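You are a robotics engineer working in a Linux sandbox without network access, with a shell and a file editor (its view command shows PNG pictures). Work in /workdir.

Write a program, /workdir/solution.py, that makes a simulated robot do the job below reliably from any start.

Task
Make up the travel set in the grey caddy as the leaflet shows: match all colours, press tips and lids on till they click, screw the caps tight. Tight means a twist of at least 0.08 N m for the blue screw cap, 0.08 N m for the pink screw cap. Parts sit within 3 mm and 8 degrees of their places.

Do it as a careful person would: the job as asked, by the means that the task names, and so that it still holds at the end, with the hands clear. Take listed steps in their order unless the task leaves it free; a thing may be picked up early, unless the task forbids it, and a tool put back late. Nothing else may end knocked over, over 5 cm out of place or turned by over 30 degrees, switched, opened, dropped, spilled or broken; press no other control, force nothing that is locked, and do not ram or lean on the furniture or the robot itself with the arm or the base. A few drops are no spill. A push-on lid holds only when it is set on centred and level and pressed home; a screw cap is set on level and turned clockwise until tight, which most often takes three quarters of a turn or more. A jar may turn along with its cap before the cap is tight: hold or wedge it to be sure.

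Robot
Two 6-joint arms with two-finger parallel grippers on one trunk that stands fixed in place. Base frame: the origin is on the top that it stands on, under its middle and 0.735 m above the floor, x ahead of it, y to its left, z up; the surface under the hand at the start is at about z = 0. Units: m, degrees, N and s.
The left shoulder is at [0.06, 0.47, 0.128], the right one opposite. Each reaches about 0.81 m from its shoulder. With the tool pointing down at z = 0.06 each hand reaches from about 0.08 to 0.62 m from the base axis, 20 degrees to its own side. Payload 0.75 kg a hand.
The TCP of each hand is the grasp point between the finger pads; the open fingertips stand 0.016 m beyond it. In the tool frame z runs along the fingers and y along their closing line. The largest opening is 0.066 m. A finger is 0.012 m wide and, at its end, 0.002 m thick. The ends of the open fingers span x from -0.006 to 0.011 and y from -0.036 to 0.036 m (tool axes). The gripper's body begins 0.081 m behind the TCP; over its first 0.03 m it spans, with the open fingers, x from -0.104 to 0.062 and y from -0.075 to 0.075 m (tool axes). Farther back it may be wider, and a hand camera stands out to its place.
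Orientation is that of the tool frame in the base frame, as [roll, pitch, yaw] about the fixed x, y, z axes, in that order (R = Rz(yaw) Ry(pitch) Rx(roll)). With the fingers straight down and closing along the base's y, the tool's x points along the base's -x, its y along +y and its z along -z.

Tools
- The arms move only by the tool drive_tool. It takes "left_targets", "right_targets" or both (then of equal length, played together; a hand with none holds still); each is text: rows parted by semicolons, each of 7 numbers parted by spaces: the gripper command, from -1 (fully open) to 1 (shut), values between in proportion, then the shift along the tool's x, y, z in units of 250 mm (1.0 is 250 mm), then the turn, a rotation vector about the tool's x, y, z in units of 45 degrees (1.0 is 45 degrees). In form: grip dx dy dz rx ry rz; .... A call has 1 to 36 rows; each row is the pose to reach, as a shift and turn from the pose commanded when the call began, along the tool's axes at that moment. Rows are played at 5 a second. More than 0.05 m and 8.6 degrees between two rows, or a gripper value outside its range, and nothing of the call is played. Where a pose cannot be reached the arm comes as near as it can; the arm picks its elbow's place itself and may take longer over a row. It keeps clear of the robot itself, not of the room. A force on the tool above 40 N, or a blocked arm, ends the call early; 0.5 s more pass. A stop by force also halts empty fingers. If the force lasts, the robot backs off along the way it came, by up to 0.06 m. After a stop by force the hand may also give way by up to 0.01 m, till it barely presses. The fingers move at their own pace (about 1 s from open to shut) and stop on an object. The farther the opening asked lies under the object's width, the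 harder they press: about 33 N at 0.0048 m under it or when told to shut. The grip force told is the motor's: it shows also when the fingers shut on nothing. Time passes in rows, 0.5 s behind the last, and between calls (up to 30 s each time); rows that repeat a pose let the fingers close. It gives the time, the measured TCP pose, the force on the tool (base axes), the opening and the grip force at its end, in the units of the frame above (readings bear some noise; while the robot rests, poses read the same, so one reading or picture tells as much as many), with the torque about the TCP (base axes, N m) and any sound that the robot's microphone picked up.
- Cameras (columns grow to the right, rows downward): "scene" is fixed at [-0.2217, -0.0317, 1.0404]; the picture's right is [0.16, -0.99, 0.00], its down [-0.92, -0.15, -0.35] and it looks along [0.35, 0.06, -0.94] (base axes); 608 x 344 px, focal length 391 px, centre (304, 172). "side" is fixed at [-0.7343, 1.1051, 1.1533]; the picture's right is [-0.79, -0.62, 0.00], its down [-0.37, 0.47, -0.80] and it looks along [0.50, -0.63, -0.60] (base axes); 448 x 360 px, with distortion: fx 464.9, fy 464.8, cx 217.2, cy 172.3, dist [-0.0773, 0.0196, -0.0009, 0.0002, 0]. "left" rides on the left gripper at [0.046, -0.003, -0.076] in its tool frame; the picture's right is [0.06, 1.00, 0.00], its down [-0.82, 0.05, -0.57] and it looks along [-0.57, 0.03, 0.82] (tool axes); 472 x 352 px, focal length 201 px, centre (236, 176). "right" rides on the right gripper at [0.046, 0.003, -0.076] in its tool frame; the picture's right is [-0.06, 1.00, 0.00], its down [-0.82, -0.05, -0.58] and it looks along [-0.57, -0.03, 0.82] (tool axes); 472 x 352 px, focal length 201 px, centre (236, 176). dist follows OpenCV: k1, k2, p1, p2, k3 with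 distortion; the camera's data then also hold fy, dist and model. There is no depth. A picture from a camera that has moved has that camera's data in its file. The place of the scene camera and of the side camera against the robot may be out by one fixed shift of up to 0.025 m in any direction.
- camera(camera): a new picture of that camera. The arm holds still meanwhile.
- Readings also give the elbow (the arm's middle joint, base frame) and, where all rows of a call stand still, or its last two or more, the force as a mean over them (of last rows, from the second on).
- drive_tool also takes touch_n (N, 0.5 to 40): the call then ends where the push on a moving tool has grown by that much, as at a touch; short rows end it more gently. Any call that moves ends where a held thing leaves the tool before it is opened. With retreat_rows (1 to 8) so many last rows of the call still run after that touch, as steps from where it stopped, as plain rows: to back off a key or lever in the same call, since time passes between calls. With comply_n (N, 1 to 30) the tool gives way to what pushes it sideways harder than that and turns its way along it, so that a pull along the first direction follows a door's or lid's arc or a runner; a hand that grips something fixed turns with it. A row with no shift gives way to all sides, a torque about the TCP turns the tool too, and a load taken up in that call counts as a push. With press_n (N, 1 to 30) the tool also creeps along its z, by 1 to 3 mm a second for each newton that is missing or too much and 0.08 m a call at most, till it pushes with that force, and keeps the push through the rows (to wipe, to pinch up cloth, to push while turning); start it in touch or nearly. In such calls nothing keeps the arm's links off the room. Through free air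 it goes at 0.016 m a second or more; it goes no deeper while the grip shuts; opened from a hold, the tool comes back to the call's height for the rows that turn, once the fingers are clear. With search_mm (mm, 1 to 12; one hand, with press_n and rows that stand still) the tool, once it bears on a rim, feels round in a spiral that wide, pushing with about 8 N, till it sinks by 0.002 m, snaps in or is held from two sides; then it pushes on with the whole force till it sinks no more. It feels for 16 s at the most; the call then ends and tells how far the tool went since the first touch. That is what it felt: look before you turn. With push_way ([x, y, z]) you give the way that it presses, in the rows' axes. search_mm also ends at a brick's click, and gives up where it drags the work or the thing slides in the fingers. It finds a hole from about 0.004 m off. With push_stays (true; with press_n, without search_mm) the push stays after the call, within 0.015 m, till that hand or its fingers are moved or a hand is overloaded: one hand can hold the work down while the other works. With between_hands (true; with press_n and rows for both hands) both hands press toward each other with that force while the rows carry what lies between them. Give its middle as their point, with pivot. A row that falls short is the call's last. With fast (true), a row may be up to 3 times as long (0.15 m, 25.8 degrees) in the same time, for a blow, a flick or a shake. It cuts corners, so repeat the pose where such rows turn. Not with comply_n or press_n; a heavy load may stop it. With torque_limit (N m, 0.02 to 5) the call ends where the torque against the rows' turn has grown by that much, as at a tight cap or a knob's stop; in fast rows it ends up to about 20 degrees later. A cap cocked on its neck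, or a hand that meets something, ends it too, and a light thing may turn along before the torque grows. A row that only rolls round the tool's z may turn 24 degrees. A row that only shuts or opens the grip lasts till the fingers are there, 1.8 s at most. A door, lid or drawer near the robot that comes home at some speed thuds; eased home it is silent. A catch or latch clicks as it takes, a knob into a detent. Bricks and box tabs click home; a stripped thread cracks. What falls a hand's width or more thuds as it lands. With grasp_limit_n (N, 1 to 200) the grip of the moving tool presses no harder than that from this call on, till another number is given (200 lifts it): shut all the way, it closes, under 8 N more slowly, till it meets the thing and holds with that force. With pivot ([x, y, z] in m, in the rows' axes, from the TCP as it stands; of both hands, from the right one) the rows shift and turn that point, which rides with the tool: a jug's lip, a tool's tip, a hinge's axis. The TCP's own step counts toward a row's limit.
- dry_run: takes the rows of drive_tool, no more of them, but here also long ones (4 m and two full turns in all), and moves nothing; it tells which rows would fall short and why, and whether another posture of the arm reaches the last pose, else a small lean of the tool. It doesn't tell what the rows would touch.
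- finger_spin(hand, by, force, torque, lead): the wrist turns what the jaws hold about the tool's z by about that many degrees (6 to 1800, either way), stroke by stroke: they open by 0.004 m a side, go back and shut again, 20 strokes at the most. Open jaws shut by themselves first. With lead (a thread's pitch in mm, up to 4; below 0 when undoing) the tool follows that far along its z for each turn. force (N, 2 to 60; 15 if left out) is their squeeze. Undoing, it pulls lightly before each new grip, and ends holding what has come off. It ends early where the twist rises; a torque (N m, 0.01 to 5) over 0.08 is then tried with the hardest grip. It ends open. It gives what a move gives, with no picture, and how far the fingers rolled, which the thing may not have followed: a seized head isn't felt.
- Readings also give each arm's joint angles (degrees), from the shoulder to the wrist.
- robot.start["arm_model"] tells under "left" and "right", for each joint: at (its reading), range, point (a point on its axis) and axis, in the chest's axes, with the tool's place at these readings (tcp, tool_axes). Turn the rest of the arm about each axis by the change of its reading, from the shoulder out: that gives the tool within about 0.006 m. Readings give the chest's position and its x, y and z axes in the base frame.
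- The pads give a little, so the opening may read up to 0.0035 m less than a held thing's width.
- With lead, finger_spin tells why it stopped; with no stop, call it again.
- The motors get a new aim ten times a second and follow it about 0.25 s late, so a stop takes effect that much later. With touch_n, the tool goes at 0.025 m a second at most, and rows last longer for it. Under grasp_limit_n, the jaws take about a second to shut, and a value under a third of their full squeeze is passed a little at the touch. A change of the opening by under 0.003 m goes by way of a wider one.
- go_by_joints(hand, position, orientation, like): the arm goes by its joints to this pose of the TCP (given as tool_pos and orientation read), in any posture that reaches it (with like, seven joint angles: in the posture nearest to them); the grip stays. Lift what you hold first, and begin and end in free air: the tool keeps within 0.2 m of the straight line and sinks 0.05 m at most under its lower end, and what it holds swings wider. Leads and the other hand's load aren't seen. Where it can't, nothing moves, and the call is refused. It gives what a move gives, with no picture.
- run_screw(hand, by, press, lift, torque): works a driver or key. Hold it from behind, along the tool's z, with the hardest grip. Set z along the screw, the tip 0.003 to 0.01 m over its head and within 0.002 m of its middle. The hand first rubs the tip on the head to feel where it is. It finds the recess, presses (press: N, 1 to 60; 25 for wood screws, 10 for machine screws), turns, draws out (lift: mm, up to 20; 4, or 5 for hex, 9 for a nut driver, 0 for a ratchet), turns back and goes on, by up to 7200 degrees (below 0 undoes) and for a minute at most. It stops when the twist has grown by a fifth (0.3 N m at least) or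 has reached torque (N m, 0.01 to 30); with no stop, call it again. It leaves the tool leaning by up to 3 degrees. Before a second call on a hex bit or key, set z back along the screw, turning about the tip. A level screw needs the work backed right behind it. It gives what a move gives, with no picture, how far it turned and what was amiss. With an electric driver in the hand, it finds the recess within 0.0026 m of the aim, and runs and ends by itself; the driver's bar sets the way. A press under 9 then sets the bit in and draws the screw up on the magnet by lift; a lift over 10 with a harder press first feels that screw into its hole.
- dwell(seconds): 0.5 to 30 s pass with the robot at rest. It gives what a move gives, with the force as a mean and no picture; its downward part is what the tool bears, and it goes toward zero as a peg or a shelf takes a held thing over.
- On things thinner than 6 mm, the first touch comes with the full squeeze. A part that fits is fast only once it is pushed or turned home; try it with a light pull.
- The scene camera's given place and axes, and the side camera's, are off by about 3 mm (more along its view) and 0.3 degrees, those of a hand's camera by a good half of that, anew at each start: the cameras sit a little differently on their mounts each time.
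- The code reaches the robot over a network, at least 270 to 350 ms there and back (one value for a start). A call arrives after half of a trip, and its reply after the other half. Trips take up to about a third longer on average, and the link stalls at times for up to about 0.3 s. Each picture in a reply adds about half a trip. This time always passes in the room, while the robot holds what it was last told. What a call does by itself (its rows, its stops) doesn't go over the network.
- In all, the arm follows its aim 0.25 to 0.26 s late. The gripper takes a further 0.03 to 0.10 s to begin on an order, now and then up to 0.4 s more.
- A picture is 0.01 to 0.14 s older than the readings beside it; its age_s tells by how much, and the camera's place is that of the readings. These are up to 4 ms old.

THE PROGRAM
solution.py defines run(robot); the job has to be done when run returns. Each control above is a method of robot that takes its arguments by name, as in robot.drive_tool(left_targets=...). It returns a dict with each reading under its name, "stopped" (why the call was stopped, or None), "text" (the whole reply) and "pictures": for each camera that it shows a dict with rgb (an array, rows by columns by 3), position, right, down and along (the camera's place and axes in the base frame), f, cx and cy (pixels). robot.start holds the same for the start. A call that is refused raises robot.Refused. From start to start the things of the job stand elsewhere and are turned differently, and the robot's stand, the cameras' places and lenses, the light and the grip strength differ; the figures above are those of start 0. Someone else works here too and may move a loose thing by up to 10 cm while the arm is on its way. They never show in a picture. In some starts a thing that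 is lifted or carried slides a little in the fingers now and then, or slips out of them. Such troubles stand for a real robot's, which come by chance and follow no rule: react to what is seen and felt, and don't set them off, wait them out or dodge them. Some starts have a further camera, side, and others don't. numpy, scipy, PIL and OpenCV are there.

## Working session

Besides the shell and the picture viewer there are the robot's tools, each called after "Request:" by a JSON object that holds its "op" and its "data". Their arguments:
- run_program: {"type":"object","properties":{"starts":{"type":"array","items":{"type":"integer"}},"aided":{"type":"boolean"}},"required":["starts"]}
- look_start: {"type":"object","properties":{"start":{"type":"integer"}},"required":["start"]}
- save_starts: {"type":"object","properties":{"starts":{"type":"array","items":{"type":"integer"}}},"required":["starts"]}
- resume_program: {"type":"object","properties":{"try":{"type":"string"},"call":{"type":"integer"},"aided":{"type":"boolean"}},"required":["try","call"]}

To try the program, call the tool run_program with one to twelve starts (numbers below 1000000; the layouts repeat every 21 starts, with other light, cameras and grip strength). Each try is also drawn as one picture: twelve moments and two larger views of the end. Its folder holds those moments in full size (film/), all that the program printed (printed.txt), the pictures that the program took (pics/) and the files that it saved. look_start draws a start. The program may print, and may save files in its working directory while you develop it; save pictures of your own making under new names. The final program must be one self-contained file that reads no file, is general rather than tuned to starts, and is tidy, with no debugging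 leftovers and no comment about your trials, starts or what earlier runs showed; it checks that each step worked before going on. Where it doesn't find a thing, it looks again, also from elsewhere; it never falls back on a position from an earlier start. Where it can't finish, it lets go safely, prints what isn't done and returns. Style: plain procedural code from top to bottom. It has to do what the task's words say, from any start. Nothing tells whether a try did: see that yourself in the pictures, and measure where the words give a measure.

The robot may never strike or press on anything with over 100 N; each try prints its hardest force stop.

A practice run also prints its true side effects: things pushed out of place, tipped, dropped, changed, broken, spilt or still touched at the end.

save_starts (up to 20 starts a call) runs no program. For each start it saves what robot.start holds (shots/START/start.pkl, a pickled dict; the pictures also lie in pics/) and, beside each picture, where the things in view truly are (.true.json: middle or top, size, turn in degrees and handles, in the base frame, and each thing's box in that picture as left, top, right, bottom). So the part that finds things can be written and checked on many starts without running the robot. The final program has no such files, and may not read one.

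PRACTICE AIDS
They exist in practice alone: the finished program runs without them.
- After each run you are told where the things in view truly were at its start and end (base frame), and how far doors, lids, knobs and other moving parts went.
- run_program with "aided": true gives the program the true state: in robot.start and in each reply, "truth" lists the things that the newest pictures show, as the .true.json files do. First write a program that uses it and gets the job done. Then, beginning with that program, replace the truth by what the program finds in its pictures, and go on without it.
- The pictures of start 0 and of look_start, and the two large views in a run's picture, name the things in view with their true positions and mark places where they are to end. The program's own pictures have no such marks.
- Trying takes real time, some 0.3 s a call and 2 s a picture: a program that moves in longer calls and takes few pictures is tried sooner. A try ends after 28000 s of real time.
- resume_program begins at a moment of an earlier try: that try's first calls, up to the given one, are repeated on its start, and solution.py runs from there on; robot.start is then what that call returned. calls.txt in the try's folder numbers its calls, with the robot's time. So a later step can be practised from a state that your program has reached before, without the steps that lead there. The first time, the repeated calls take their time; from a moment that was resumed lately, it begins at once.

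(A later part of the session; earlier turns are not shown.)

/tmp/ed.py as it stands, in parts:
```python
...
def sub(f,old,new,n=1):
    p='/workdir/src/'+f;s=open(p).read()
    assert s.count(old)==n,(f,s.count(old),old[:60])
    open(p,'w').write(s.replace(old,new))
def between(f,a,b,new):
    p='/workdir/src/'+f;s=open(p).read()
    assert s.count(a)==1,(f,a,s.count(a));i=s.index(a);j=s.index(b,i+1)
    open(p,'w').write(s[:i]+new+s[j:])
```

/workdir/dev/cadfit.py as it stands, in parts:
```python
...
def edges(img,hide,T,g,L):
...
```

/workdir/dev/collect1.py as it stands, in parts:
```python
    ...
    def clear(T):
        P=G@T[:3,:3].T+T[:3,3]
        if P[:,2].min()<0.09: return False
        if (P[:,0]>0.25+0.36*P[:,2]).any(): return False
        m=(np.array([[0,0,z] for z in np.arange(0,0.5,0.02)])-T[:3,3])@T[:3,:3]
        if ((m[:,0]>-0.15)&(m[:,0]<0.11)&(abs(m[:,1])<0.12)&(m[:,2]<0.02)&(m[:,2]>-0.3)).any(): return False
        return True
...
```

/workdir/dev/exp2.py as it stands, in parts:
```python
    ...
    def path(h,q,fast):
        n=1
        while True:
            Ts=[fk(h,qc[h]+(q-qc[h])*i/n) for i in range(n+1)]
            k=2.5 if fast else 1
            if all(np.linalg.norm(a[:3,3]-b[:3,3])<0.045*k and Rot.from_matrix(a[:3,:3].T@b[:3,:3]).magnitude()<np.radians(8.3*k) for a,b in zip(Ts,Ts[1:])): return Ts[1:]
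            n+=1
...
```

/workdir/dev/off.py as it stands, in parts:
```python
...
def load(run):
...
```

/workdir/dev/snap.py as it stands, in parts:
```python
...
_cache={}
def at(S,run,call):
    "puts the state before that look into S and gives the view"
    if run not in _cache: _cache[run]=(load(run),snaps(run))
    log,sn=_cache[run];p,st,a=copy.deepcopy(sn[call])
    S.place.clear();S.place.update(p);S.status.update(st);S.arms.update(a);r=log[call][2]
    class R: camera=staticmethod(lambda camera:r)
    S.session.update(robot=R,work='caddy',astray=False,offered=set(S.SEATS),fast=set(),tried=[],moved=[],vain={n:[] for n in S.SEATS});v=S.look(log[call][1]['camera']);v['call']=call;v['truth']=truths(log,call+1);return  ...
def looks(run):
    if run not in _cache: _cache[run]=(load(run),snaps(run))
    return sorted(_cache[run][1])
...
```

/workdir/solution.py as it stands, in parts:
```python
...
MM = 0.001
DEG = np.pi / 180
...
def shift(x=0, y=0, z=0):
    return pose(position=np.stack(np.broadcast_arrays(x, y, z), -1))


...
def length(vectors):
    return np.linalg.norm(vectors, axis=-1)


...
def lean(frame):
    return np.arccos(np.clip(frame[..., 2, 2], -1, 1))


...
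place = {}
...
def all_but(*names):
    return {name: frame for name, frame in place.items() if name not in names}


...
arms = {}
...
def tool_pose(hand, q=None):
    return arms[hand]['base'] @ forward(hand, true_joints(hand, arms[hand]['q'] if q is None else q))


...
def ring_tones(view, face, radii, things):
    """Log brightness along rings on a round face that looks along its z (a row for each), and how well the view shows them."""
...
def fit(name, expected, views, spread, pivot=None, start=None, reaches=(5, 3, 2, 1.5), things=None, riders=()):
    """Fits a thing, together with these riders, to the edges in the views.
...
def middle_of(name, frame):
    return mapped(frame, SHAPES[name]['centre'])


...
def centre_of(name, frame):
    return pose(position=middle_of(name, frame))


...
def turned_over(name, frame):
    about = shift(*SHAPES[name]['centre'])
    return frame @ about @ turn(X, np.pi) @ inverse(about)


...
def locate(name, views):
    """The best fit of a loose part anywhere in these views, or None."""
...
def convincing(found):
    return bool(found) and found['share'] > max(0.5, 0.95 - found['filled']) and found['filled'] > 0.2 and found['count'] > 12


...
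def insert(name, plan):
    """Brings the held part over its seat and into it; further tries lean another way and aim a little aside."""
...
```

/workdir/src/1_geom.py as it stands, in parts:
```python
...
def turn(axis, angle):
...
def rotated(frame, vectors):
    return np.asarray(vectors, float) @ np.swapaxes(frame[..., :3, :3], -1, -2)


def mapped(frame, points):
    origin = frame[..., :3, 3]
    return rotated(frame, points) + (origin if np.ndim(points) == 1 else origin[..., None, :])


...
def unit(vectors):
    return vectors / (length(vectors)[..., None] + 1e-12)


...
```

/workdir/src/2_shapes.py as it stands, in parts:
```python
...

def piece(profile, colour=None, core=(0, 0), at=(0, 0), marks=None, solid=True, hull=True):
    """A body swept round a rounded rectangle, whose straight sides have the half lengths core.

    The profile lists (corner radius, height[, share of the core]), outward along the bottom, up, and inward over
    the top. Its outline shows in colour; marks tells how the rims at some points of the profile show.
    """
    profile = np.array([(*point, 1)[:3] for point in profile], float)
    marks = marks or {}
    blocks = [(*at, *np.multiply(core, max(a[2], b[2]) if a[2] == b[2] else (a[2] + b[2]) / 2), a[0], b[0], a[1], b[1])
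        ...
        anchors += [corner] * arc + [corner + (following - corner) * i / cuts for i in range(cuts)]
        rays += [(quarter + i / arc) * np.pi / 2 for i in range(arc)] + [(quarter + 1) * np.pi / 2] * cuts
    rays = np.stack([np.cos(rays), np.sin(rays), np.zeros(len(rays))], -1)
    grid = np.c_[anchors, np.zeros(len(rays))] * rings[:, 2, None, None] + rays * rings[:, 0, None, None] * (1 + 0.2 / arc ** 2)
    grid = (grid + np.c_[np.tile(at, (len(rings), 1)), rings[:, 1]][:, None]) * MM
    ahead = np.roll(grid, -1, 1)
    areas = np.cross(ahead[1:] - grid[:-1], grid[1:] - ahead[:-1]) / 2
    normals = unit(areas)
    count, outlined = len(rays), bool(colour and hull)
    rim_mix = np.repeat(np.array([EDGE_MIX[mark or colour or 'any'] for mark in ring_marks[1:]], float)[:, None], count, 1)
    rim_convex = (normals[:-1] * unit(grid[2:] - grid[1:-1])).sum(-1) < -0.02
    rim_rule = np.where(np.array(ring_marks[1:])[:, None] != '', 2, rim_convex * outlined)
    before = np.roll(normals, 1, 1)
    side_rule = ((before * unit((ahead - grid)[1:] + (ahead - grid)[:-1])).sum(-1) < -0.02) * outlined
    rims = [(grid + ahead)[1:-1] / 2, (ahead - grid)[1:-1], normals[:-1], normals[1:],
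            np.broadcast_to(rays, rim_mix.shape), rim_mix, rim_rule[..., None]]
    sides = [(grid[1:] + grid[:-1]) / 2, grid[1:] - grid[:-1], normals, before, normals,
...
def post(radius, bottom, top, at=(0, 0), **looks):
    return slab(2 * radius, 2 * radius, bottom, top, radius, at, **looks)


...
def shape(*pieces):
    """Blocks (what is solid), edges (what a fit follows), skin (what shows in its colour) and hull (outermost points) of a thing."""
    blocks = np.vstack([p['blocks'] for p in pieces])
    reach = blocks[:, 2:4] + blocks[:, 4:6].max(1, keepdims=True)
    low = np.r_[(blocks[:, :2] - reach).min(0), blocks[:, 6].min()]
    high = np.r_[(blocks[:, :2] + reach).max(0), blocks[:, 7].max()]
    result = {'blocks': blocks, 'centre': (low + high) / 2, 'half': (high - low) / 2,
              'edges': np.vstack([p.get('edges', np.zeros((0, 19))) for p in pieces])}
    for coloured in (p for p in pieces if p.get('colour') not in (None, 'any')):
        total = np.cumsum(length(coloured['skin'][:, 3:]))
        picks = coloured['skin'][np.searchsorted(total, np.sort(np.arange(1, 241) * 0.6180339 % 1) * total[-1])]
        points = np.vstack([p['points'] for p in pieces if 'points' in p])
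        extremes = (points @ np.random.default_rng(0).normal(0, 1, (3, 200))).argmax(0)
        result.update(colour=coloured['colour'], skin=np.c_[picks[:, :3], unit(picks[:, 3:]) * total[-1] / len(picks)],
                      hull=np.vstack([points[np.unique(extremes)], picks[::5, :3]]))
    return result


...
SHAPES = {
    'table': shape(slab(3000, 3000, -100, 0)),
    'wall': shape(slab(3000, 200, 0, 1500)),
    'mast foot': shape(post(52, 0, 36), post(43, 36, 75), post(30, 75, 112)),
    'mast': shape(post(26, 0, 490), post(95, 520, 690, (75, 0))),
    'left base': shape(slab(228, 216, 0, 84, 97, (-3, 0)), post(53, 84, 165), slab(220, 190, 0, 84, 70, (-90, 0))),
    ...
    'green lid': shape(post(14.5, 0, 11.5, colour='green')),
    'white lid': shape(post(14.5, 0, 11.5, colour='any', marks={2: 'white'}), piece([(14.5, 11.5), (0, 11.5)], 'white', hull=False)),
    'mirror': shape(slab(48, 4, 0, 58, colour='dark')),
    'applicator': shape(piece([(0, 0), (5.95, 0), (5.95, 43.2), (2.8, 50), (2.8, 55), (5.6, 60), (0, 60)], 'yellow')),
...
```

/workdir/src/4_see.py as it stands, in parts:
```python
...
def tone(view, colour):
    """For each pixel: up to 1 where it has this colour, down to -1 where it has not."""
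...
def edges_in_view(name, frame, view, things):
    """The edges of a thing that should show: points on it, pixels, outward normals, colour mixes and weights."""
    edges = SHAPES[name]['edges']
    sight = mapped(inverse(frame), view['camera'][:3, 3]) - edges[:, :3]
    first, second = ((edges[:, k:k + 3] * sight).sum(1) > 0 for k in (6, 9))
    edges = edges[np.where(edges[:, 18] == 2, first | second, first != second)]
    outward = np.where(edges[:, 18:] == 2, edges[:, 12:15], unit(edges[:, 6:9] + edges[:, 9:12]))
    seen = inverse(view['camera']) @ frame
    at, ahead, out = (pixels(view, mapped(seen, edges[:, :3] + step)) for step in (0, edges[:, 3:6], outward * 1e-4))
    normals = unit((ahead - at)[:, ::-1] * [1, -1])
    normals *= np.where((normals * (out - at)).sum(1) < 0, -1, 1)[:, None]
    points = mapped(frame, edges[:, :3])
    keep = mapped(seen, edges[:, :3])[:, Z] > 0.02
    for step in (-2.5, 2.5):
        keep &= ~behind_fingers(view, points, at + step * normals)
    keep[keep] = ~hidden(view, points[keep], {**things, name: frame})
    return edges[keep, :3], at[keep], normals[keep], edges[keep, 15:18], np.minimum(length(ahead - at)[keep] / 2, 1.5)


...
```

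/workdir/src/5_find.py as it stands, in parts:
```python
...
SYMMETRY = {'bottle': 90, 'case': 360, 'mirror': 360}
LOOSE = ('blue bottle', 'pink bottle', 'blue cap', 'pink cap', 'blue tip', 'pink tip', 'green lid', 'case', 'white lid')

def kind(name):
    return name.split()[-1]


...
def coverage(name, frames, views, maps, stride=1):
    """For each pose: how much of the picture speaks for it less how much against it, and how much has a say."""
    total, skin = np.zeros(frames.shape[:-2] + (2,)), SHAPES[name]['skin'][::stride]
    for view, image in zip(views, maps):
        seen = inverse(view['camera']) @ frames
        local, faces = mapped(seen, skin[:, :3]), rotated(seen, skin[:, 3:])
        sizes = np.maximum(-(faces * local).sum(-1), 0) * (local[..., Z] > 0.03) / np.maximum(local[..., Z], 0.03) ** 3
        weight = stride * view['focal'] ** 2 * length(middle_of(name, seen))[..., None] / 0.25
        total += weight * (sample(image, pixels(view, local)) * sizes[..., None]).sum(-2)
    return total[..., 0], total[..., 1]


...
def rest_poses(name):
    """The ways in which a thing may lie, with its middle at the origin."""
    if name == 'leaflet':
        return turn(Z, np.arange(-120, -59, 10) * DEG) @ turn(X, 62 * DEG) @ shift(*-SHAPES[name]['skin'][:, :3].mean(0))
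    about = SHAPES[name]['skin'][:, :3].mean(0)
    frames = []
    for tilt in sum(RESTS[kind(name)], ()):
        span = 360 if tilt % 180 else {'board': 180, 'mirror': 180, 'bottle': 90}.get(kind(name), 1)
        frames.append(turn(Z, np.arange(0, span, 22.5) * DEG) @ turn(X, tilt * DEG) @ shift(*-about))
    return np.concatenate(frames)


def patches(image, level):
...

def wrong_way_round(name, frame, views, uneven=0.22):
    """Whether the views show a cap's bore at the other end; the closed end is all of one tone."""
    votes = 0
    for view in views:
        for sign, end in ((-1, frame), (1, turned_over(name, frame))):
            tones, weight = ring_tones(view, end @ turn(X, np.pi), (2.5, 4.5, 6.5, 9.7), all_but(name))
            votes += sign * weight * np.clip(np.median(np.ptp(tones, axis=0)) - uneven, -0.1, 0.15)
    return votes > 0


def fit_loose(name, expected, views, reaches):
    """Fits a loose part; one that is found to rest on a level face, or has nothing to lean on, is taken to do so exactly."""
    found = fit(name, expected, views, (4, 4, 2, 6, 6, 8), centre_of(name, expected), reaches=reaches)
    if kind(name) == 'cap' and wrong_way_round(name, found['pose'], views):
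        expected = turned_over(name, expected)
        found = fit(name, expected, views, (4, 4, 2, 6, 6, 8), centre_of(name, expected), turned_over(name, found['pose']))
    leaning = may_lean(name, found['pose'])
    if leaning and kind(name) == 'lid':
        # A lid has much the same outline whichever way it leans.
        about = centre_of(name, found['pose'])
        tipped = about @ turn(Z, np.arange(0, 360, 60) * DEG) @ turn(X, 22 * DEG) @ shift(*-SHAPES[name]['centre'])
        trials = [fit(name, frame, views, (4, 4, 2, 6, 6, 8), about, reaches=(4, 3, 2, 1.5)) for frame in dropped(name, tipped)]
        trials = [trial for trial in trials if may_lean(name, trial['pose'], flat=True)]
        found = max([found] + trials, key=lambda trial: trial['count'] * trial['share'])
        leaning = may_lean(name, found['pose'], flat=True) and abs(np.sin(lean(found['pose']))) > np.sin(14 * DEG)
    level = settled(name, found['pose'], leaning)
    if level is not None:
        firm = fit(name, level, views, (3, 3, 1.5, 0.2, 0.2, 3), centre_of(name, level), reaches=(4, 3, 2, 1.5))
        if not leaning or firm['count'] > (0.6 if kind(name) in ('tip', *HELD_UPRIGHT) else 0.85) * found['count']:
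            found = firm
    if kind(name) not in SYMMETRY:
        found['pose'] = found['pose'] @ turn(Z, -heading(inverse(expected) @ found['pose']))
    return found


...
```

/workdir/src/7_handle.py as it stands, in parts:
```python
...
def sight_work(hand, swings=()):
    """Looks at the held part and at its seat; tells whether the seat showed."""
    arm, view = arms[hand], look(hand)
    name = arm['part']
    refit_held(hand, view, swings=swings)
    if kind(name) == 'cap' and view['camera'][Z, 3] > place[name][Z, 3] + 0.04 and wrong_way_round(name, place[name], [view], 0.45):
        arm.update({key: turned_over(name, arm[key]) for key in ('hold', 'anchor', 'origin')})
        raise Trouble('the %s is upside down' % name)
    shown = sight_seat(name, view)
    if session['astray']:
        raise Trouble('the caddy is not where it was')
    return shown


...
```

View /workdir/v/a.png

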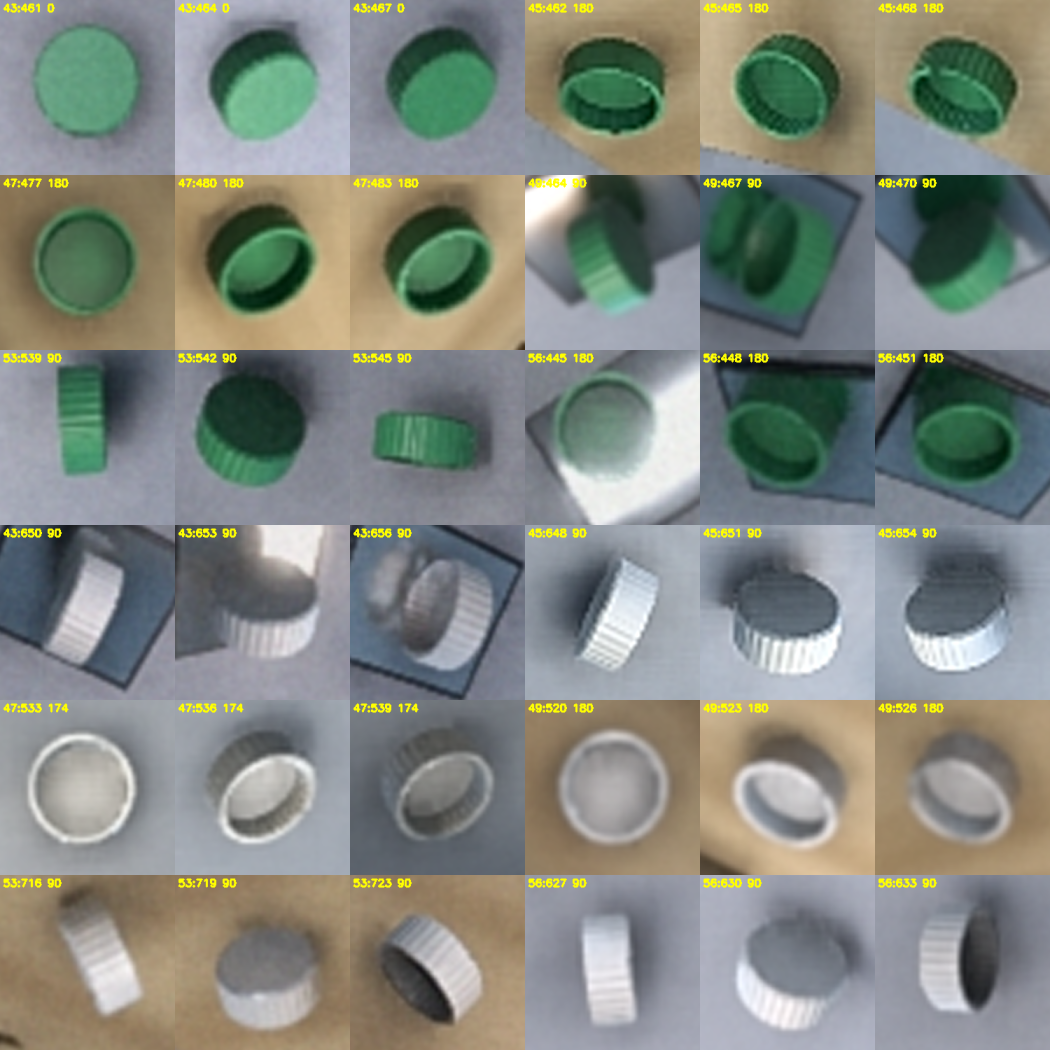

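```bash
cd /workdir && export OMP_NUM_THREADS=1 OPENBLAS_NUM_THREADS=1 && cat > t92.py <<'E'
import sys,glob;sys.path.insert(0,'dev')
from snap import *
import snap
import solution as S
from solution import *
S.dbg=lambda *a:0
out=[]
for run in sys.argv[2:]:
    L=looks(run)
    for c in L[14:]:
        p,st,a=snap._cache[run][1][c]
        if 'caddy' not in p: continue
        v=None
        for name in('green lid','white lid'):
            if st[name] not in('loose',) or name not in p: continue
            h=snap._cache[run][0][c][1]['camera']
            S.arms.update(a)
            if length(tool_pose(h)[:3,3]-p[name][:3,3])>0.2: continue
            v=v or at(S,run,c);tr=v['truth'];t=tr.get(name)
            if not t: continue
            d=np.r_[place['caddy'][:2,3]-tr['caddy']['centre'][:2],0]
            if length(middle_of(name,place[name])-d-t['centre'])>0.012: continue
            tilt=t.get('tilt',0)
            if 30<tilt<150 or 40<lean(place[name])/DEG<140: continue
            T=place[name] if lean(place[name])<1.5 else turned_over(name,place[name])
            f=fit(name,T,[v],(2,2,1,1,1,1),centre_of(name,T),reaches=(4,3,2,1.5))
            if f['share']<0.5: continue
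            tones,w=ring_tones(v,f['pose']@shift(z=0.011),(2,5,8,10,11.3,12.5),all_but(name))
            if w>0: out.append((run,c,name,tilt>90,arms[h]['part']==name,w,tones))
    snap._cache.clear()
pickle.dump(out,open(sys.argv[1],'wb'))
E
(python t92.py /tmp/l1.pkl 024_start43 024_start45 024_start47 023_start14 023_start15 023_start16 023_start17 022_start1 022_start9 &) ; python t92.py /tmp/l2.pkl 024_start49 024_start53 024_start56 023_start18 023_start19 023_start5 023_start8 023_start10 022_start11 022_start12; sleep 15
python - <<'E'
import pickle,numpy as np
D=pickle.load(open('/tmp/l1.pkl','rb'))+pickle.load(open('/tmp/l2.pkl','rb'))
np.set_printoptions(precision=2,suppress=True,linewidth=200)
for nm,fn in (('med all',lambda t:np.median(np.ptp(t,axis=0))),('med5',lambda t:np.median(np.ptp(t[:5],axis=0))),('p75 5',lambda t:np.percentile(np.ptp(t[:5],axis=0),75)),('p75 4',lambda t:np.percentile(np.ptp(t[:4],axis=0),75))):
  print(nm)
  for name in('green lid','white lid'):
    for held in(0,1):
      for fl in(0,1):
        x=[fn(d[6]) for d in D if d[2]==name and d[3]==fl and d[4]==held]
        if x: print('  ',name,'held' if held else 'loose','FLIP' if fl else 'up  ',len(x),np.percentile(x,[0,10,25,50,75,90,97,100]))
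E
```

```text
Traceback (most recent call last):
  File "/workdir/t92.py", line 26, in <module>
    f=fit(name,T,[v],(2,2,1,1,1,1),centre_of(name,T),reaches=(4,3,2,1.5))
  File "/workdir/solution.py", line 858, in fit
    points, at, normals, mixes, sizes = edges_in_view(member, pivot @ move @ frame, view, things)
                                        ~~~~~~~~~~~~~^^^^^^^^^^^^^^^^^^^^^^^^^^^^^^^^^^^^^^^^^^^^
  File "/workdir/solution.py", line 804, in edges_in_view
    keep[keep] = ~hidden(view, points[keep], {**things, name: frame})
                  ~~~~~~^^^^^^^^^^^^^^^^^^^^^^^^^^^^^^^^^^^^^^^^^^^^^
  File "/workdir/solution.py", line 786, in hidden
    return (distance(points[:, None] + unit(sight)[:, None] * steps[..., None], things, 0.0) < -0.4 * MM).any(1)
            ~~~~~~~~^^^^^^^^^^^^^^^^^^^^^^^^^^^^^^^^^^^^^^^^^^^^^^^^^^^^^^^^^^^^^^^^^^^^^^^^
  File "/workdir/solution.py", line 328, in distance
    middle = mapped(frame, SHAPES[name]['centre'])
                           ~~~~~~^^^^^^
KeyError: 'real blue bottle'
Traceback (most recent call last):
  File "/workdir/t92.py", line 26, in <module>
    f=fit(name,T,[v],(2,2,1,1,1,1),centre_of(name,T),reaches=(4,3,2,1.5))
  File "/workdir/solution.py", line 858, in fit
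    points, at, normals, mixes, sizes = edges_in_view(member, pivot @ move @ frame, view, things)
                                        ~~~~~~~~~~~~~^^^^^^^^^^^^^^^^^^^^^^^^^^^^^^^^^^^^^^^^^^^^
  File "/workdir/solution.py", line 804, in edges_in_view
    keep[keep] = ~hidden(view, points[keep], {**things, name: frame})
                  ~~~~~~^^^^^^^^^^^^^^^^^^^^^^^^^^^^^^^^^^^^^^^^^^^^^
  File "/workdir/solution.py", line 786, in hidden
    return (distance(points[:, None] + unit(sight)[:, None] * steps[..., None], things, 0.0) < -0.4 * MM).any(1)
            ~~~~~~~~^^^^^^^^^^^^^^^^^^^^^^^^^^^^^^^^^^^^^^^^^^^^^^^^^^^^^^^^^^^^^^^^^^^^^^^^
  File "/workdir/solution.py", line 328, in distance
    middle = mapped(frame, SHAPES[name]['centre'])
                           ~~~~~~^^^^^^
KeyError: 'real blue bottle'
Traceback (most recent call last):
  File "<stdin>", line 2, in <module>
FileNotFoundError: [Errno 2] No such file or directory: '/tmp/l1.pkl'
```

```bash
cd /workdir && export OMP_NUM_THREADS=1 OPENBLAS_NUM_THREADS=1 && python - <<'E'
s=open('dev/snap.py').read()
s=s.replace("    S.place.clear();S.place.update(p);","    for n in p:\n        if n.startswith('real '): S.SHAPES[n]=S.SHAPES[n[5:]]\n    S.place.clear();S.place.update(p);")
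open('dev/snap.py','w').write(s)
E
cat > t93.py <<'E'
import pickle,numpy as np
D=pickle.load(open('/tmp/l1.pkl','rb'))+pickle.load(open('/tmp/l2.pkl','rb'))
np.set_printoptions(precision=2,suppress=True,linewidth=200)
for nm,fn in (('med all',lambda t:np.median(np.ptp(t,axis=0))),('med5',lambda t:np.median(np.ptp(t[:5],axis=0))),('p75 5',lambda t:np.percentile(np.ptp(t[:5],axis=0),75)),('p75 4',lambda t:np.percentile(np.ptp(t[:4],axis=0),75))):
  print(nm)
  for name in('green lid','white lid'):
    for held in(0,1):
      for fl in(0,1):
        x=[fn(d[6]) for d in D if d[2]==name and d[3]==fl and d[4]==held]
        if x: print('  ',name,'held' if held else 'loose','FLIP' if fl else 'up  ',len(x),np.percentile(x,[0,10,25,50,75,90,97,100]))
E
(python t92.py /tmp/l1.pkl 024_start43 024_start45 024_start47 023_start14 023_start15 023_start16 023_start17 022_start1 022_start9 &) ; python t92.py /tmp/l2.pkl 024_start49 024_start53 024_start56 023_start18 023_start19 023_start5 023_start8 023_start10 022_start11 022_start12; sleep 5; python t93.py
```

```text
med all
   green lid loose up   178 [0.   0.02 0.03 0.04 0.05 0.1  0.15 0.23]
   green lid loose FLIP 43 [0.12 0.27 0.35 0.46 0.57 0.67 0.72 0.86]
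   green lid held up   49 [0.07 0.08 0.1  0.12 0.15 0.21 0.28 0.3 ]
   green lid held FLIP 53 [0.35 0.53 0.63 0.69 0.76 0.82 0.87 0.93]
   white lid loose up   213 [0.   0.   0.   0.03 0.06 0.1  0.16 0.73]
   white lid loose FLIP 16 [0.2  0.25 0.3  0.36 0.38 0.42 0.43 0.44]
   white lid held up   59 [0.   0.09 0.11 0.16 0.2  0.27 0.34 0.4 ]
   white lid held FLIP 4 [0.34 0.36 0.39 0.44 0.47 0.48 0.48 0.49]
med5
   green lid loose up   178 [0.   0.01 0.02 0.03 0.05 0.09 0.14 0.2 ]
   green lid loose FLIP 43 [0.1  0.2  0.31 0.39 0.55 0.67 0.68 0.73]
   green lid held up   49 [0.06 0.07 0.08 0.1  0.14 0.18 0.24 0.27]
   green lid held FLIP 53 [0.34 0.5  0.57 0.67 0.74 0.78 0.84 0.93]
   white lid loose up   213 [0.   0.   0.   0.03 0.05 0.09 0.15 0.73]
   white lid loose FLIP 16 [0.2  0.24 0.25 0.32 0.36 0.41 0.42 0.43]
   white lid held up   59 [0.   0.07 0.1  0.13 0.17 0.22 0.32 0.37]
   white lid held FLIP 4 [0.27 0.29 0.31 0.34 0.38 0.43 0.46 0.47]
p75 5
   green lid loose up   178 [0.   0.02 0.03 0.03 0.07 0.13 0.21 0.32]
   green lid loose FLIP 43 [0.3  0.35 0.48 0.61 0.84 0.89 0.93 1.08]
   green lid held up   49 [0.09 0.1  0.13 0.19 0.22 0.33 0.41 0.59]
   green lid held FLIP 53 [0.45 0.75 0.8  0.92 1.02 1.13 1.21 1.25]
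   white lid loose up   213 [0.   0.   0.01 0.04 0.08 0.16 0.23 1.34]
   white lid loose FLIP 16 [0.3  0.31 0.39 0.45 0.59 0.64 0.66 0.66]
   white lid held up   59 [0.01 0.12 0.18 0.24 0.3  0.4  0.51 0.69]
   white lid held FLIP 4 [0.55 0.56 0.58 0.62 0.65 0.66 0.66 0.66]
p75 4
   green lid loose up   178 [0.   0.02 0.02 0.03 0.06 0.12 0.19 0.26]
   green lid loose FLIP 43 [0.18 0.29 0.4  0.5  0.74 0.86 0.93 0.99]
   green lid held up   49 [0.07 0.09 0.11 0.15 0.18 0.29 0.38 0.43]
   green lid held FLIP 53 [0.4  0.61 0.72 0.88 1.01 1.13 1.21 1.25]
   white lid loose up   213 [0.   0.   0.   0.03 0.07 0.13 0.2  1.34]
   white lid loose FLIP 16 [0.23 0.27 0.33 0.42 0.53 0.55 0.57 0.58]
   white lid held up   59 [0.   0.09 0.14 0.19 0.27 0.36 0.45 0.58]
   white lid held FLIP 4 [0.49 0.5  0.52 0.54 0.56 0.57 0.57 0.58]
```

```bash
cd /workdir && export OMP_NUM_THREADS=1 OPENBLAS_NUM_THREADS=1 && cp -r src /tmp/src_bak8 && python - <<'E'
import sys;sys.path.insert(0,'/tmp')
from ed import *
sub('2_shapes.py',"""    'white lid': shape(post(14.5, 0, 11.5, colour='any', marks={2: 'white'}), piece([(14.5, 11.5), (0, 11.5)], 'white', hull=False)),
""","""    'white lid': shape(post(14.5, 0, 11.5, colour='white', marks={1: 'white', 2: 'white'})),
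""")
sub('2_shapes.py',"marks=None, solid=True, hull=True):","marks=None, solid=True):")
sub('2_shapes.py',"count, outlined = len(rays), bool(colour and hull)","count, outlined = len(rays), bool(colour)")
sub('2_shapes.py',"p.get('colour') not in (None, 'any')","p.get('colour')")
sub('4_see.py',"""    outward = np.where(edges[:, 18:] == 2""","""    if name == 'white lid':
        # Only a face that looks up is whiter than its surroundings.
        edges[:, 15:18] *= (edges[:, 8:9] + edges[:, 11:12]) * frame[Z, Z] > 0.5
    outward = np.where(edges[:, 18:] == 2""")
sub('5_find.py',"""    total, skin = np.zeros(frames.shape[:-2] + (2,)), SHAPES[name]['skin'][::stride]
""","""    stride = 1 if name == 'white lid' else stride
    total, skin = np.zeros(frames.shape[:-2] + (2,)), SHAPES[name]['skin'][::stride]
    shows = rotated(frames, unit(skin[:, 3:]))[..., Z] > (0.5 if name == 'white lid' else -2)
""")
sub('5_find.py',"np.maximum(-(faces * local).sum(-1), 0) * (local[..., Z] > 0.03)","np.maximum(-(faces * local).sum(-1), 0) * shows * (local[..., Z] > 0.03)")
sub('5_find.py',"""        frames.append(turn(Z, np.arange(0, span, 22.5) * DEG) @ turn(X, tilt * DEG) @ shift(*-about))
    return np.concatenate(frames)
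""","""        frames.append(turn(Z, np.arange(0, span, 22.5) * DEG) @ turn(X, tilt * DEG) @ shift(*-about))
    frames = np.concatenate(frames)
    return shift(z=-mapped(frames, SHAPES[name]['hull'])[..., Z].max(-1)) @ frames if name == 'white lid' else frames
""")
sub('5_find.py',"The ways in which a thing may lie, with its middle at the origin.","The ways in which a thing may lie, with the middle of what shows in its colour at the origin.")
between('5_find.py','def wrong_way_round(','def fit_loose(','''def wrong_way_round(name, frame, views, uneven=0.22):
    """Whether the views show the hollow of a cap or lid at the other end; the closed end is all of one tone."""
    votes = -1e-6 * frame[Z, Z]
    for view in views:
        for sign, end in ((-1, frame), (1, turned_over(name, frame))):
            tones, weight = ring_tones(view, end @ turn(X, np.pi), HOLLOW[kind(name)], all_but(name))
            votes += sign * weight * np.clip(np.median(np.ptp(tones, axis=0)) - uneven, -0.1, 0.15)
    return votes > 0


''')
sub('5_find.py',"    votes = -1e-6 * frame[Z, Z]\n","    votes = 0\n")
sub('5_find.py',"LOOSE = (","# Radii of rings that span the hollow of a cap or lid.\nHOLLOW = {'cap': (2.5, 4.5, 6.5, 9.7), 'lid': (2, 5, 8, 10, 11.3, 12.5)}\nLOOSE = (")
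sub('5_find.py',"    if kind(name) == 'cap' and wrong_way_round(name, found['pose'], views):","    if kind(name) in HOLLOW and wrong_way_round(name, found['pose'], views):")
sub('7_handle.py',"    if kind(name) == 'cap' and view['camera'][Z, 3] > place[name][Z, 3] + 0.04 and","    if kind(name) in HOLLOW and view['camera'][Z, 3] > place[name][Z, 3] + 0.04 and")
E
grep -n "hull=" src/*.py; ./build.sh dev/rec.py dev/aid.py;  (timeout 560 python t39.py 0 2 4 6 8 10 12 14 16 18 > /tmp/a.txt 2>&1 &) ; timeout 560 python t39.py 1 3 5 7 9 11 13 15 17 19; sleep 10; cat /tmp/a.txt
```

```text
src/2_shapes.py:89:                      hull=np.vstack([points[np.unique(extremes)], picks[::5, :3]]))
2392 solution.py
1 009_start1 2.3s 9.8s

3 006_start3 2.3s 10.2s

5 006_start5 2.1s 8.0s
      blue cap views 13 filled 0.40 share 0.85 count 415 err [0.4 1.  0.5] tilt 90/91 yaw 0
7 006_start7 2.2s 9.1s

9 006_start9 2.2s 9.6s

11 018_start11 2.2s 7.6s

13 018_start13 2.2s 9.6s

15 018_start15 2.4s 10.3s
   !! green lid views 7 filled 0.79 share 0.87 count 129 err [-4.3 -1.1  1.5] tilt 15/0 yaw 0
17 007_start17 2.0s 10.0s

19 018_start19 2.2s 10.9s

0 006_start0 2.3s 11.2s

2 015_start2 2.3s 10.4s

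4 006_start4 2.0s 9.9s

6 018_start6 2.3s 8.0s

8 006_start8 2.1s 9.1s

10 007_start10 2.0s 8.2s

12 018_start12 2.4s 9.0s

14 018_start14 2.2s 8.5s

16 018_start16 2.2s 11.7s
      white lid views 8 filled 0.38 share 0.88 count 302 err [-0.5  0.2  0.8] tilt 0/0 yaw 0
18 018_start18 2.3s 8.8s
   !! blue bottle views 3 filled 0.80 share 0.73 count 52 err [-2.4  1.5  0.9] tilt 0/0 yaw -9
   !! pink tip views 8 filled 0.87 share 0.55 count 83 err [ 1.6 -0.1  1.1] tilt 104/90 yaw 0
      green lid views 9 filled 0.86 share 0.56 count 130 err [-0.1 -0.9 -0. ] tilt 0/0 yaw 0
      white lid views 8 filled 0.33 share 0.82 count 259 err [-1.2 -0.5  1.1] tilt 0/0 yaw 0
```

```bash
cd /workdir && export OMP_NUM_THREADS=1 OPENBLAS_NUM_THREADS=1 && cat > t94.py <<'E'
import sys,time;sys.path.insert(0,'dev')
from snap import *
import solution as S
from solution import *
S.dbg=lambda *a:0
np.set_printoptions(precision=1,suppress=True)
# t94.py name run:c1,c2,c3 ... : locate from these views against the truth
name=sys.argv[1]
for a in sys.argv[2:]:
    run,cs=a.split(':');run='024_start'+run if len(run)<4 else run
    V=[at(S,run,int(c)) for c in cs.split(',')];tr=V[-1]['truth'];t=tr[name]
    d=np.r_[place['caddy'][:2,3]-tr['caddy']['centre'][:2],0];believed=place[name]
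    out=[];t0=time.time()
    for n in range(1,len(V)+1):
        f=locate(name,V[:n])
        out.append(f and '%s e%s tilt %.0f dir %.0f sh %.2f fi %.2f n %.0f v%d'%('OK ' if convincing(f) else 'no ',(middle_of(name,f['pose'])-d-t['centre'])/MM,lean(f['pose'])/DEG,np.arctan2(*f['pose'][1::-1,2])/DEG,f['share'],f['filled'],f['count'],f['views']))
    print(a,'true tilt %.0f yaw %.0f'%(t.get('tilt',0),t['yaw']),'believed dir %.0f'%(np.arctan2(*believed[1::-1,2])/DEG),'%.0fs'%(time.time()-t0),*out,sep='\n    ')
E
(python t94.py "green lid" 43:461,464,467 45:462,465,468 47:477,480,483 49:464,467,470 53:539,542,545 56:445,448,451 > /tmp/a.txt &); python t94.py "white lid" 43:650,653,656 45:648,651,654 47:533,536,539 49:520,523,526 53:716,719,723 56:627,630,633 | paste - - - - - - - | sed 's/  */ /g;s/\t/|/g'; cat /tmp/a.txt | paste - - - - - - - | sed 's/  */ /g;s/\t/|/g'
```

```text
43:650,653,656| true tilt 90 yaw -179| believed dir -90| 1s| OK e[ 0.1 -1.9 -1.5] tilt 90 dir -89 sh 0.85 fi 0.98 n 46 v1| OK e[-0. -2.1 -0.6] tilt 90 dir -90 sh 0.83 fi 0.90 n 96 v2| OK e[-0. -2.4 -0.1] tilt 90 dir -90 sh 0.91 fi 0.93 n 162 v3
45:648,651,654| true tilt 90 yaw -180| believed dir -90| 1s| OK e[0.2 0.9 1.4] tilt 90 dir -90 sh 0.98 fi 0.94 n 54 v1| OK e[0.8 1.1 1.9] tilt 90 dir -89 sh 0.93 fi 0.96 n 108 v2| OK e[1.1 1. 1.6] tilt 90 dir -89 sh 0.87 fi 0.90 n 153 v3
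47:533,536,539| true tilt 174 yaw -151| believed dir 146| 1s| OK e[1. 2. 3.1] tilt 180 dir -58 sh 1.00 fi 0.67 n 58 v1| OK e[1. 1.3 0.7] tilt 180 dir -174 sh 0.85 fi 0.59 n 102 v2| OK e[0.9 1.4 0.8] tilt 180 dir -146 sh 0.85 fi 0.50 n 151 v3
49:520,523,526| true tilt 180 yaw 43| believed dir -143| 1s| no e[-1.7 3.9 8.8] tilt 90 dir 129 sh 0.48 fi -0.12 n 26 v1| None| no e[0.2 1.2 1.1] tilt 180 dir -47 sh 0.80 fi 0.11 n 143 v3
53:716,719,723| true tilt 90 yaw -121| believed dir 150| 2s| no e[-93.6 155.8 -17.2] tilt 0 dir 72 sh 0.43 fi 0.71 n 16 v1| OK e[ 4. -0.4 1.5] tilt 90 dir 151 sh 0.78 fi 0.92 n 89 v2| OK e[ 3.6 -1.8 0.6] tilt 90 dir 150 sh 0.74 fi 0.70 n 127 v3
56:627,630,633| true tilt 90 yaw -21| believed dir 70| 1s| OK e[ 1.3 -1.5 1.4] tilt 90 dir 69 sh 1.00 fi 0.94 n 53 v1| OK e[ 1.4 -1.5 1.6] tilt 90 dir 69 sh 0.85 fi 0.93 n 98 v2| OK e[ 1.4 -1.5 1.7] tilt 90 dir 68 sh 0.85 fi 0.87 n 147 v3
43:461,464,467| true tilt 0 yaw 31| believed dir -18| 0s| OK e[ 1.2 -0.5 -0.6] tilt 0 dir 146 sh 1.00 fi 0.99 n 45 v1| OK e[ 1. -0.4 0.6] tilt 0 dir 133 sh 0.82 fi 0.93 n 72 v2| OK e[ 1. -0.6 0.8] tilt 0 dir -155 sh 0.89 fi 0.94 n 117 v3
45:462,465,468| true tilt 180 yaw 72| believed dir -145| 0s| OK e[ 1.3 -0.9 -0.5] tilt 180 dir 129 sh 1.00 fi 0.68 n 38 v1| OK e[-0. 0.3 0.9] tilt 180 dir 116 sh 0.98 fi 0.67 n 75 v2| OK e[0. 0.3 1. ] tilt 180 dir 93 sh 0.99 fi 0.69 n 109 v3
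47:477,480,483| true tilt 180 yaw -18| believed dir -116| 0s| OK e[0.8 0.1 2.2] tilt 180 dir 46 sh 1.00 fi 0.86 n 44 v1| OK e[ 0.5 -0.2 0. ] tilt 180 dir -24 sh 0.90 fi 0.61 n 78 v2| OK e[ 0.4 -0.2 0.3] tilt 180 dir -34 sh 0.83 fi 0.51 n 109 v3
49:464,467,470| true tilt 90 yaw -180| believed dir -91| 1s| OK e[-2.7 1.5 -4.5] tilt 90 dir -90 sh 0.67 fi 0.88 n 27 v1| OK e[ 0.4 0.3 -2.1] tilt 90 dir 87 sh 0.61 fi 0.93 n 52 v2| OK e[ 0.5 0.1 -2.4] tilt 90 dir 89 sh 0.62 fi 0.91 n 80 v3
53:539,542,545| true tilt 90 yaw 180| believed dir -90| 0s| OK e[ 4.5 1.2 -1. ] tilt 90 dir -90 sh 1.00 fi 0.98 n 39 v1| OK e[ 4. 1.2 -1.8] tilt 90 dir -90 sh 0.95 fi 0.94 n 77 v2| OK e[ 4.3 1.3 -1.6] tilt 90 dir -91 sh 0.93 fi 0.95 n 114 v3
56:445,448,451| true tilt 180 yaw 34| believed dir -120| 0s| None| no e[-8.2 2.7 5.5] tilt 90 dir -30 sh 0.49 fi 0.45 n 42 v2| OK e[-2.9 -0.4 1.9] tilt 180 dir -17 sh 0.69 fi 0.48 n 90 v3
```

```bash
cd /workdir && for s in 43 45 53; do f=runs/024_start$s/dbg.txt; echo == $s; awk '/LAID applicator/{p=1} p' $f | grep "TROUBLE\|PLAN\|LAID\|TRUTH" | grep -v "TRUTH \(case\|appl\)" | sed 's/opening.*turn=/t=/' | cut -c1-190 | tail -n +3 | head -26; done
```

```text
== 43
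[377 649] PLAN case cost=1.30 hand=right slant=0.21 spin=2.36 t=0.00 (18 14 2.50 24) from [21.8 -208.7 12.4] 15.22
[405 690] PLAN green lid cost=9.64 hand=right slant=0.84 spin=1.31 t=3.40 stop=[340.0 -354.3 14.5 90.0] (0 5.50 1.50 29) from [236.3 -0.1 3.6] 0.42
[429 728] LAID green lid 90
[429 728]   TRUTH green lid loose in caddy [318.5 204.6] (-0.00 0.04) yaw 91.00 tilt 90
[429 728] PLAN green lid None None from [339.1 -359.6 16.1] 90.10
[429 728] LAY TROUBLE green lid no hand can take the green lid
[436 737] PLAN green lid cost=5.32 hand=right slant=2.30 spin=0.00 t=0.52 stop=[0.0 -180.0 11.5 180.0] (0 5.50 1.50 29) from [340.0 -361.0 17.7] 89.99
[458 770] LAID green lid 180
[458 770]   TRUTH green lid loose in caddy [145.5 -139.5] (0.00 0.01) yaw 122.00 tilt 0
[467 780] PLAN white lid cost=5.41 hand=right slant=-0.63 spin=5.76 t=-4.19 stop=[340.0 -354.3 14.5 90.0] (0 5.50 1.50 29) from [-4.9 -349.6 7.2] 1.14
[489 812] LAID white lid 90
[489 812]   TRUTH white lid lost in caddy [316.5 205.6] (-0.00 0.04) yaw -88.00 tilt 90
[567 972] LAY TROUBLE white lid the white lid is not to be seen
[646 1137] LAY TROUBLE white lid the white lid is not to be seen
[646 1137] LAID white lid 180
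[646 1137]   TRUTH white lid lost in caddy [316.5 205.6] (-0.00 0.04) yaw -88.00 tilt 90
[656 1155] PLAN green lid cost=9.80 hand=right slant=-2.51 spin=3.40 t=-1.83 stop=[165.0 -262.9 22.5 90.0] (0 5.50 1.50 29) from [0.3 -181.7 3.8] 179.85
[679 1199]   TRUTH green lid loose in caddy [222.6 24.9] (0.00 0.04) yaw 152.00 tilt 90
[679 1199] PLAN green lid cost=4.78 hand=right slant=0.84 spin=0.00 t=4.45 (0 5.50 1.50 29) from [160.9 -260.8 22.0] 90.17
[745 1293] TROUBLE green lid the green lid does not go in
[757 1311] PLAN green lid cost=4.92 hand=right slant=0.84 spin=0.00 t=4.45 (0 5.50 1.50 29) from [1.3 -180.8 15.1] 90.24
[825 1406] TROUBLE green lid the green lid does not go in
[837 1424] PLAN green lid cost=4.91 hand=right slant=-0.63 spin=3.14 t=-1.83 (0 5.50 1.50 29) from [0.6 -183.9 14.1] 89.83
[903 1518] TROUBLE green lid the green lid does not go in
[1001 1718] TROUBLE white lid the white lid is not to be seen
== 45
[378 659] PLAN case cost=0.63 hand=right slant=-0.21 spin=5.50 t=0.00 (18 14 2.50 24) from [7.6 -223.1 10.9] 8.67
[406 702] PLAN green lid cost=5.31 hand=right slant=-0.63 spin=3.14 t=-1.57 stop=[145.0 -242.9 22.5 90.0] (0 5.50 1.50 29) from [103.3 -188.1 11.5] 0.13
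[431 742] LAID green lid 90
[431 742]   TRUTH green lid loose in caddy [-181.2 80.4] (0.00 0.04) yaw -222.00 tilt 90
[431 742] PLAN green lid cost=5.04 hand=right slant=2.51 spin=0.00 t=2.36 stop=[140.0 -240.0 19.5 180.0] (0 5.50 1.50 29) from [138.7 -241.0 21.7] 90.14
[446 765] LAY TROUBLE green lid the green lid has slipped out
[454 775] PLAN green lid cost=6.48 hand=right slant=-2.93 spin=3.14 t=-2.62 stop=[360.0 -420.0 11.5 180.0] (0 5.50 1.50 29) from [141.7 -232.7 14.7] 179.97
[458 781] LAY TROUBLE green lid the green lid is not where it was
[459 783] LAID green lid 180
[459 783]   TRUTH green lid lost in caddy [-235.4 80.7] (0.01 0.02) yaw -30.00 tilt 180
[468 793] PLAN white lid cost=5.30 hand=right slant=-0.63 spin=0.00 t=1.57 stop=[340.0 -354.3 14.5 90.0] (0 5.50 1.50 29) from [368.8 -318.0 7.8] 0.51
[491 828] LAID white lid 90
[491 828]   TRUTH white lid lost in caddy [-339.4 -86.3] (-0.01 0.03) yaw -282.00 tilt 90
[563 980] LAY TROUBLE white lid the white lid is not to be seen
[644 1160] LAY TROUBLE white lid the white lid is not to be seen
[644 1160] LAID white lid 180
[644 1160]   TRUTH white lid lost in caddy [-339.4 -86.3] (-0.01 0.03) yaw -282.00 tilt 90
[663 1188]   TRUTH green lid loose in caddy [-235.4 80.7] (0.01 0.02) yaw -30.00 tilt 180
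[663 1188] PLAN green lid cost=1.26 hand=right slant=-0.21 spin=3.93 t=1.57 (0 5.50 1.50 29) from [149.3 -293.0 15.6] 0.01
[733 1288] TROUBLE green lid the green lid does not go in
[745 1305] PLAN green lid cost=1.18 hand=right slant=0.00 spin=4.45 t=-3.67 (0 6.50 4 29) from [140.5 -239.8 14.7] 0.30
[813 1402] TROUBLE green lid the green lid does not go in
[825 1420] PLAN green lid cost=1.19 hand=right slant=0.21 spin=0.79 t=0.00 (0 5.50 1.50 29) from [140.5 -239.6 14.8] 0.07
[886 1511] TROUBLE green lid the green lid does not go in
[970 1674]   TRUTH white lid loose in caddy [-339.4 -86.3] (-0.01 0.03) yaw -282.00 tilt 90
[970 1674] PLAN white lid None None from [449.5 159.9 14.7] 67.65
== 53
[288 509] PLAN applicator cost=36.34 hand=left slant=1.47 spin=0.00 t=4.71 stop=[360.0 450.0 6.0 90.0] (0 36 2 12) from [359.2 419.5 3.8] 89.53
[311 544] PLAN applicator cost=40.80 hand=left slant=-1.68 spin=3.14 t=-1.57 stop=[360.0 450.0 6.0 90.0] (0 36 2 12) from [361.1 419.5 5.5] 89.73
[336 582] PLAN applicator cost=46.02 hand=left slant=1.88 spin=0.00 t=4.71 stop=[360.0 450.0 6.0 90.0] (0 36 2 12) from [362.8 421.1 3.8] 89.81
[361 620] PLAN applicator cost=50.52 hand=left slant=-1.26 spin=3.14 t=-1.57 stop=[360.0 450.0 6.0 90.0] (0 36 2 12) from [360.3 420.4 4.9] 90.08
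[385 656] PLAN applicator cost=55.27 hand=left slant=-2.09 spin=3.14 t=-1.57 stop=[389.5 425.2 6.0 90.0] (0 36 2 12) from [358.8 419.7 4.1] 89.34
[409 692] PLAN applicator cost=56.35 hand=left slant=-1.47 spin=3.14 t=-1.57 stop=[360.0 450.0 6.0 90.0] (0 36 2 12) from [361.2 421.5 4.6] 89.91
[432 727] PLAN applicator cost=63.67 hand=left slant=1.26 spin=0.00 t=4.71 stop=[360.0 450.0 6.0 90.0] (0 36 2 12) from [359.7 419.3 4.1] 89.56
[455 762] PLAN applicator cost=68.95 hand=left slant=-1.05 spin=3.14 t=-1.57 stop=[334.0 325.0 6.0 90.0] (0 36 2 12) from [361.0 418.3 4.9] 89.83
[477 799] PLAN case cost=0.04 hand=right slant=0.21 spin=0.52 t=0.00 (18 14 2.50 24) from [22.2 -192.6 14.2] 8.10
[504 843] PLAN green lid cost=5.35 hand=right slant=-0.63 spin=2.62 t=-1.05 stop=[320.0 -314.3 14.5 90.0] (0 5.50 1.50 29) from [-49.3 -233.2 5.0] 0.02
[529 886] LAID green lid 90
[529 886]   TRUTH green lid loose in caddy [240.1 224.6] (-0.01 0.04) yaw 278.00 tilt 90
[529 886] PLAN green lid None None from [321.6 -320.5 12.6] 90.00
[529 886] LAY TROUBLE green lid no hand can take the green lid
[536 898] PLAN green lid None None from [322.2 -321.2 13.1] 90.02
[536 898] LAY TROUBLE green lid no hand can take the green lid
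[536 898] LAID green lid 180
[536 898]   TRUTH green lid lost in caddy [240.1 224.6] (-0.01 0.04) yaw 278.00 tilt 90
[545 911] PLAN white lid cost=5.29 hand=right slant=-0.63 spin=0.00 t=1.57 stop=[145.0 -242.9 22.5 90.0] (0 5.50 1.50 29) from [151.7 -298.7 13.7] 0.51
[568 946] LAID white lid 90
[568 946]   TRUTH white lid lost in caddy [186.2 33.2] (0.01 0.04) yaw -23.00 tilt 90
[640 1105] LAY TROUBLE white lid the white lid is not to be seen
[713 1285] LAY TROUBLE white lid the white lid is not to be seen
[713 1285] LAID white lid 180
[713 1285]   TRUTH white lid lost in caddy [186.2 33.2] (0.01 0.04) yaw -23.00 tilt 90
[729 1322]   TRUTH green lid loose in caddy [240.1 224.6] (-0.01 0.04) yaw 278.00 tilt 90
```

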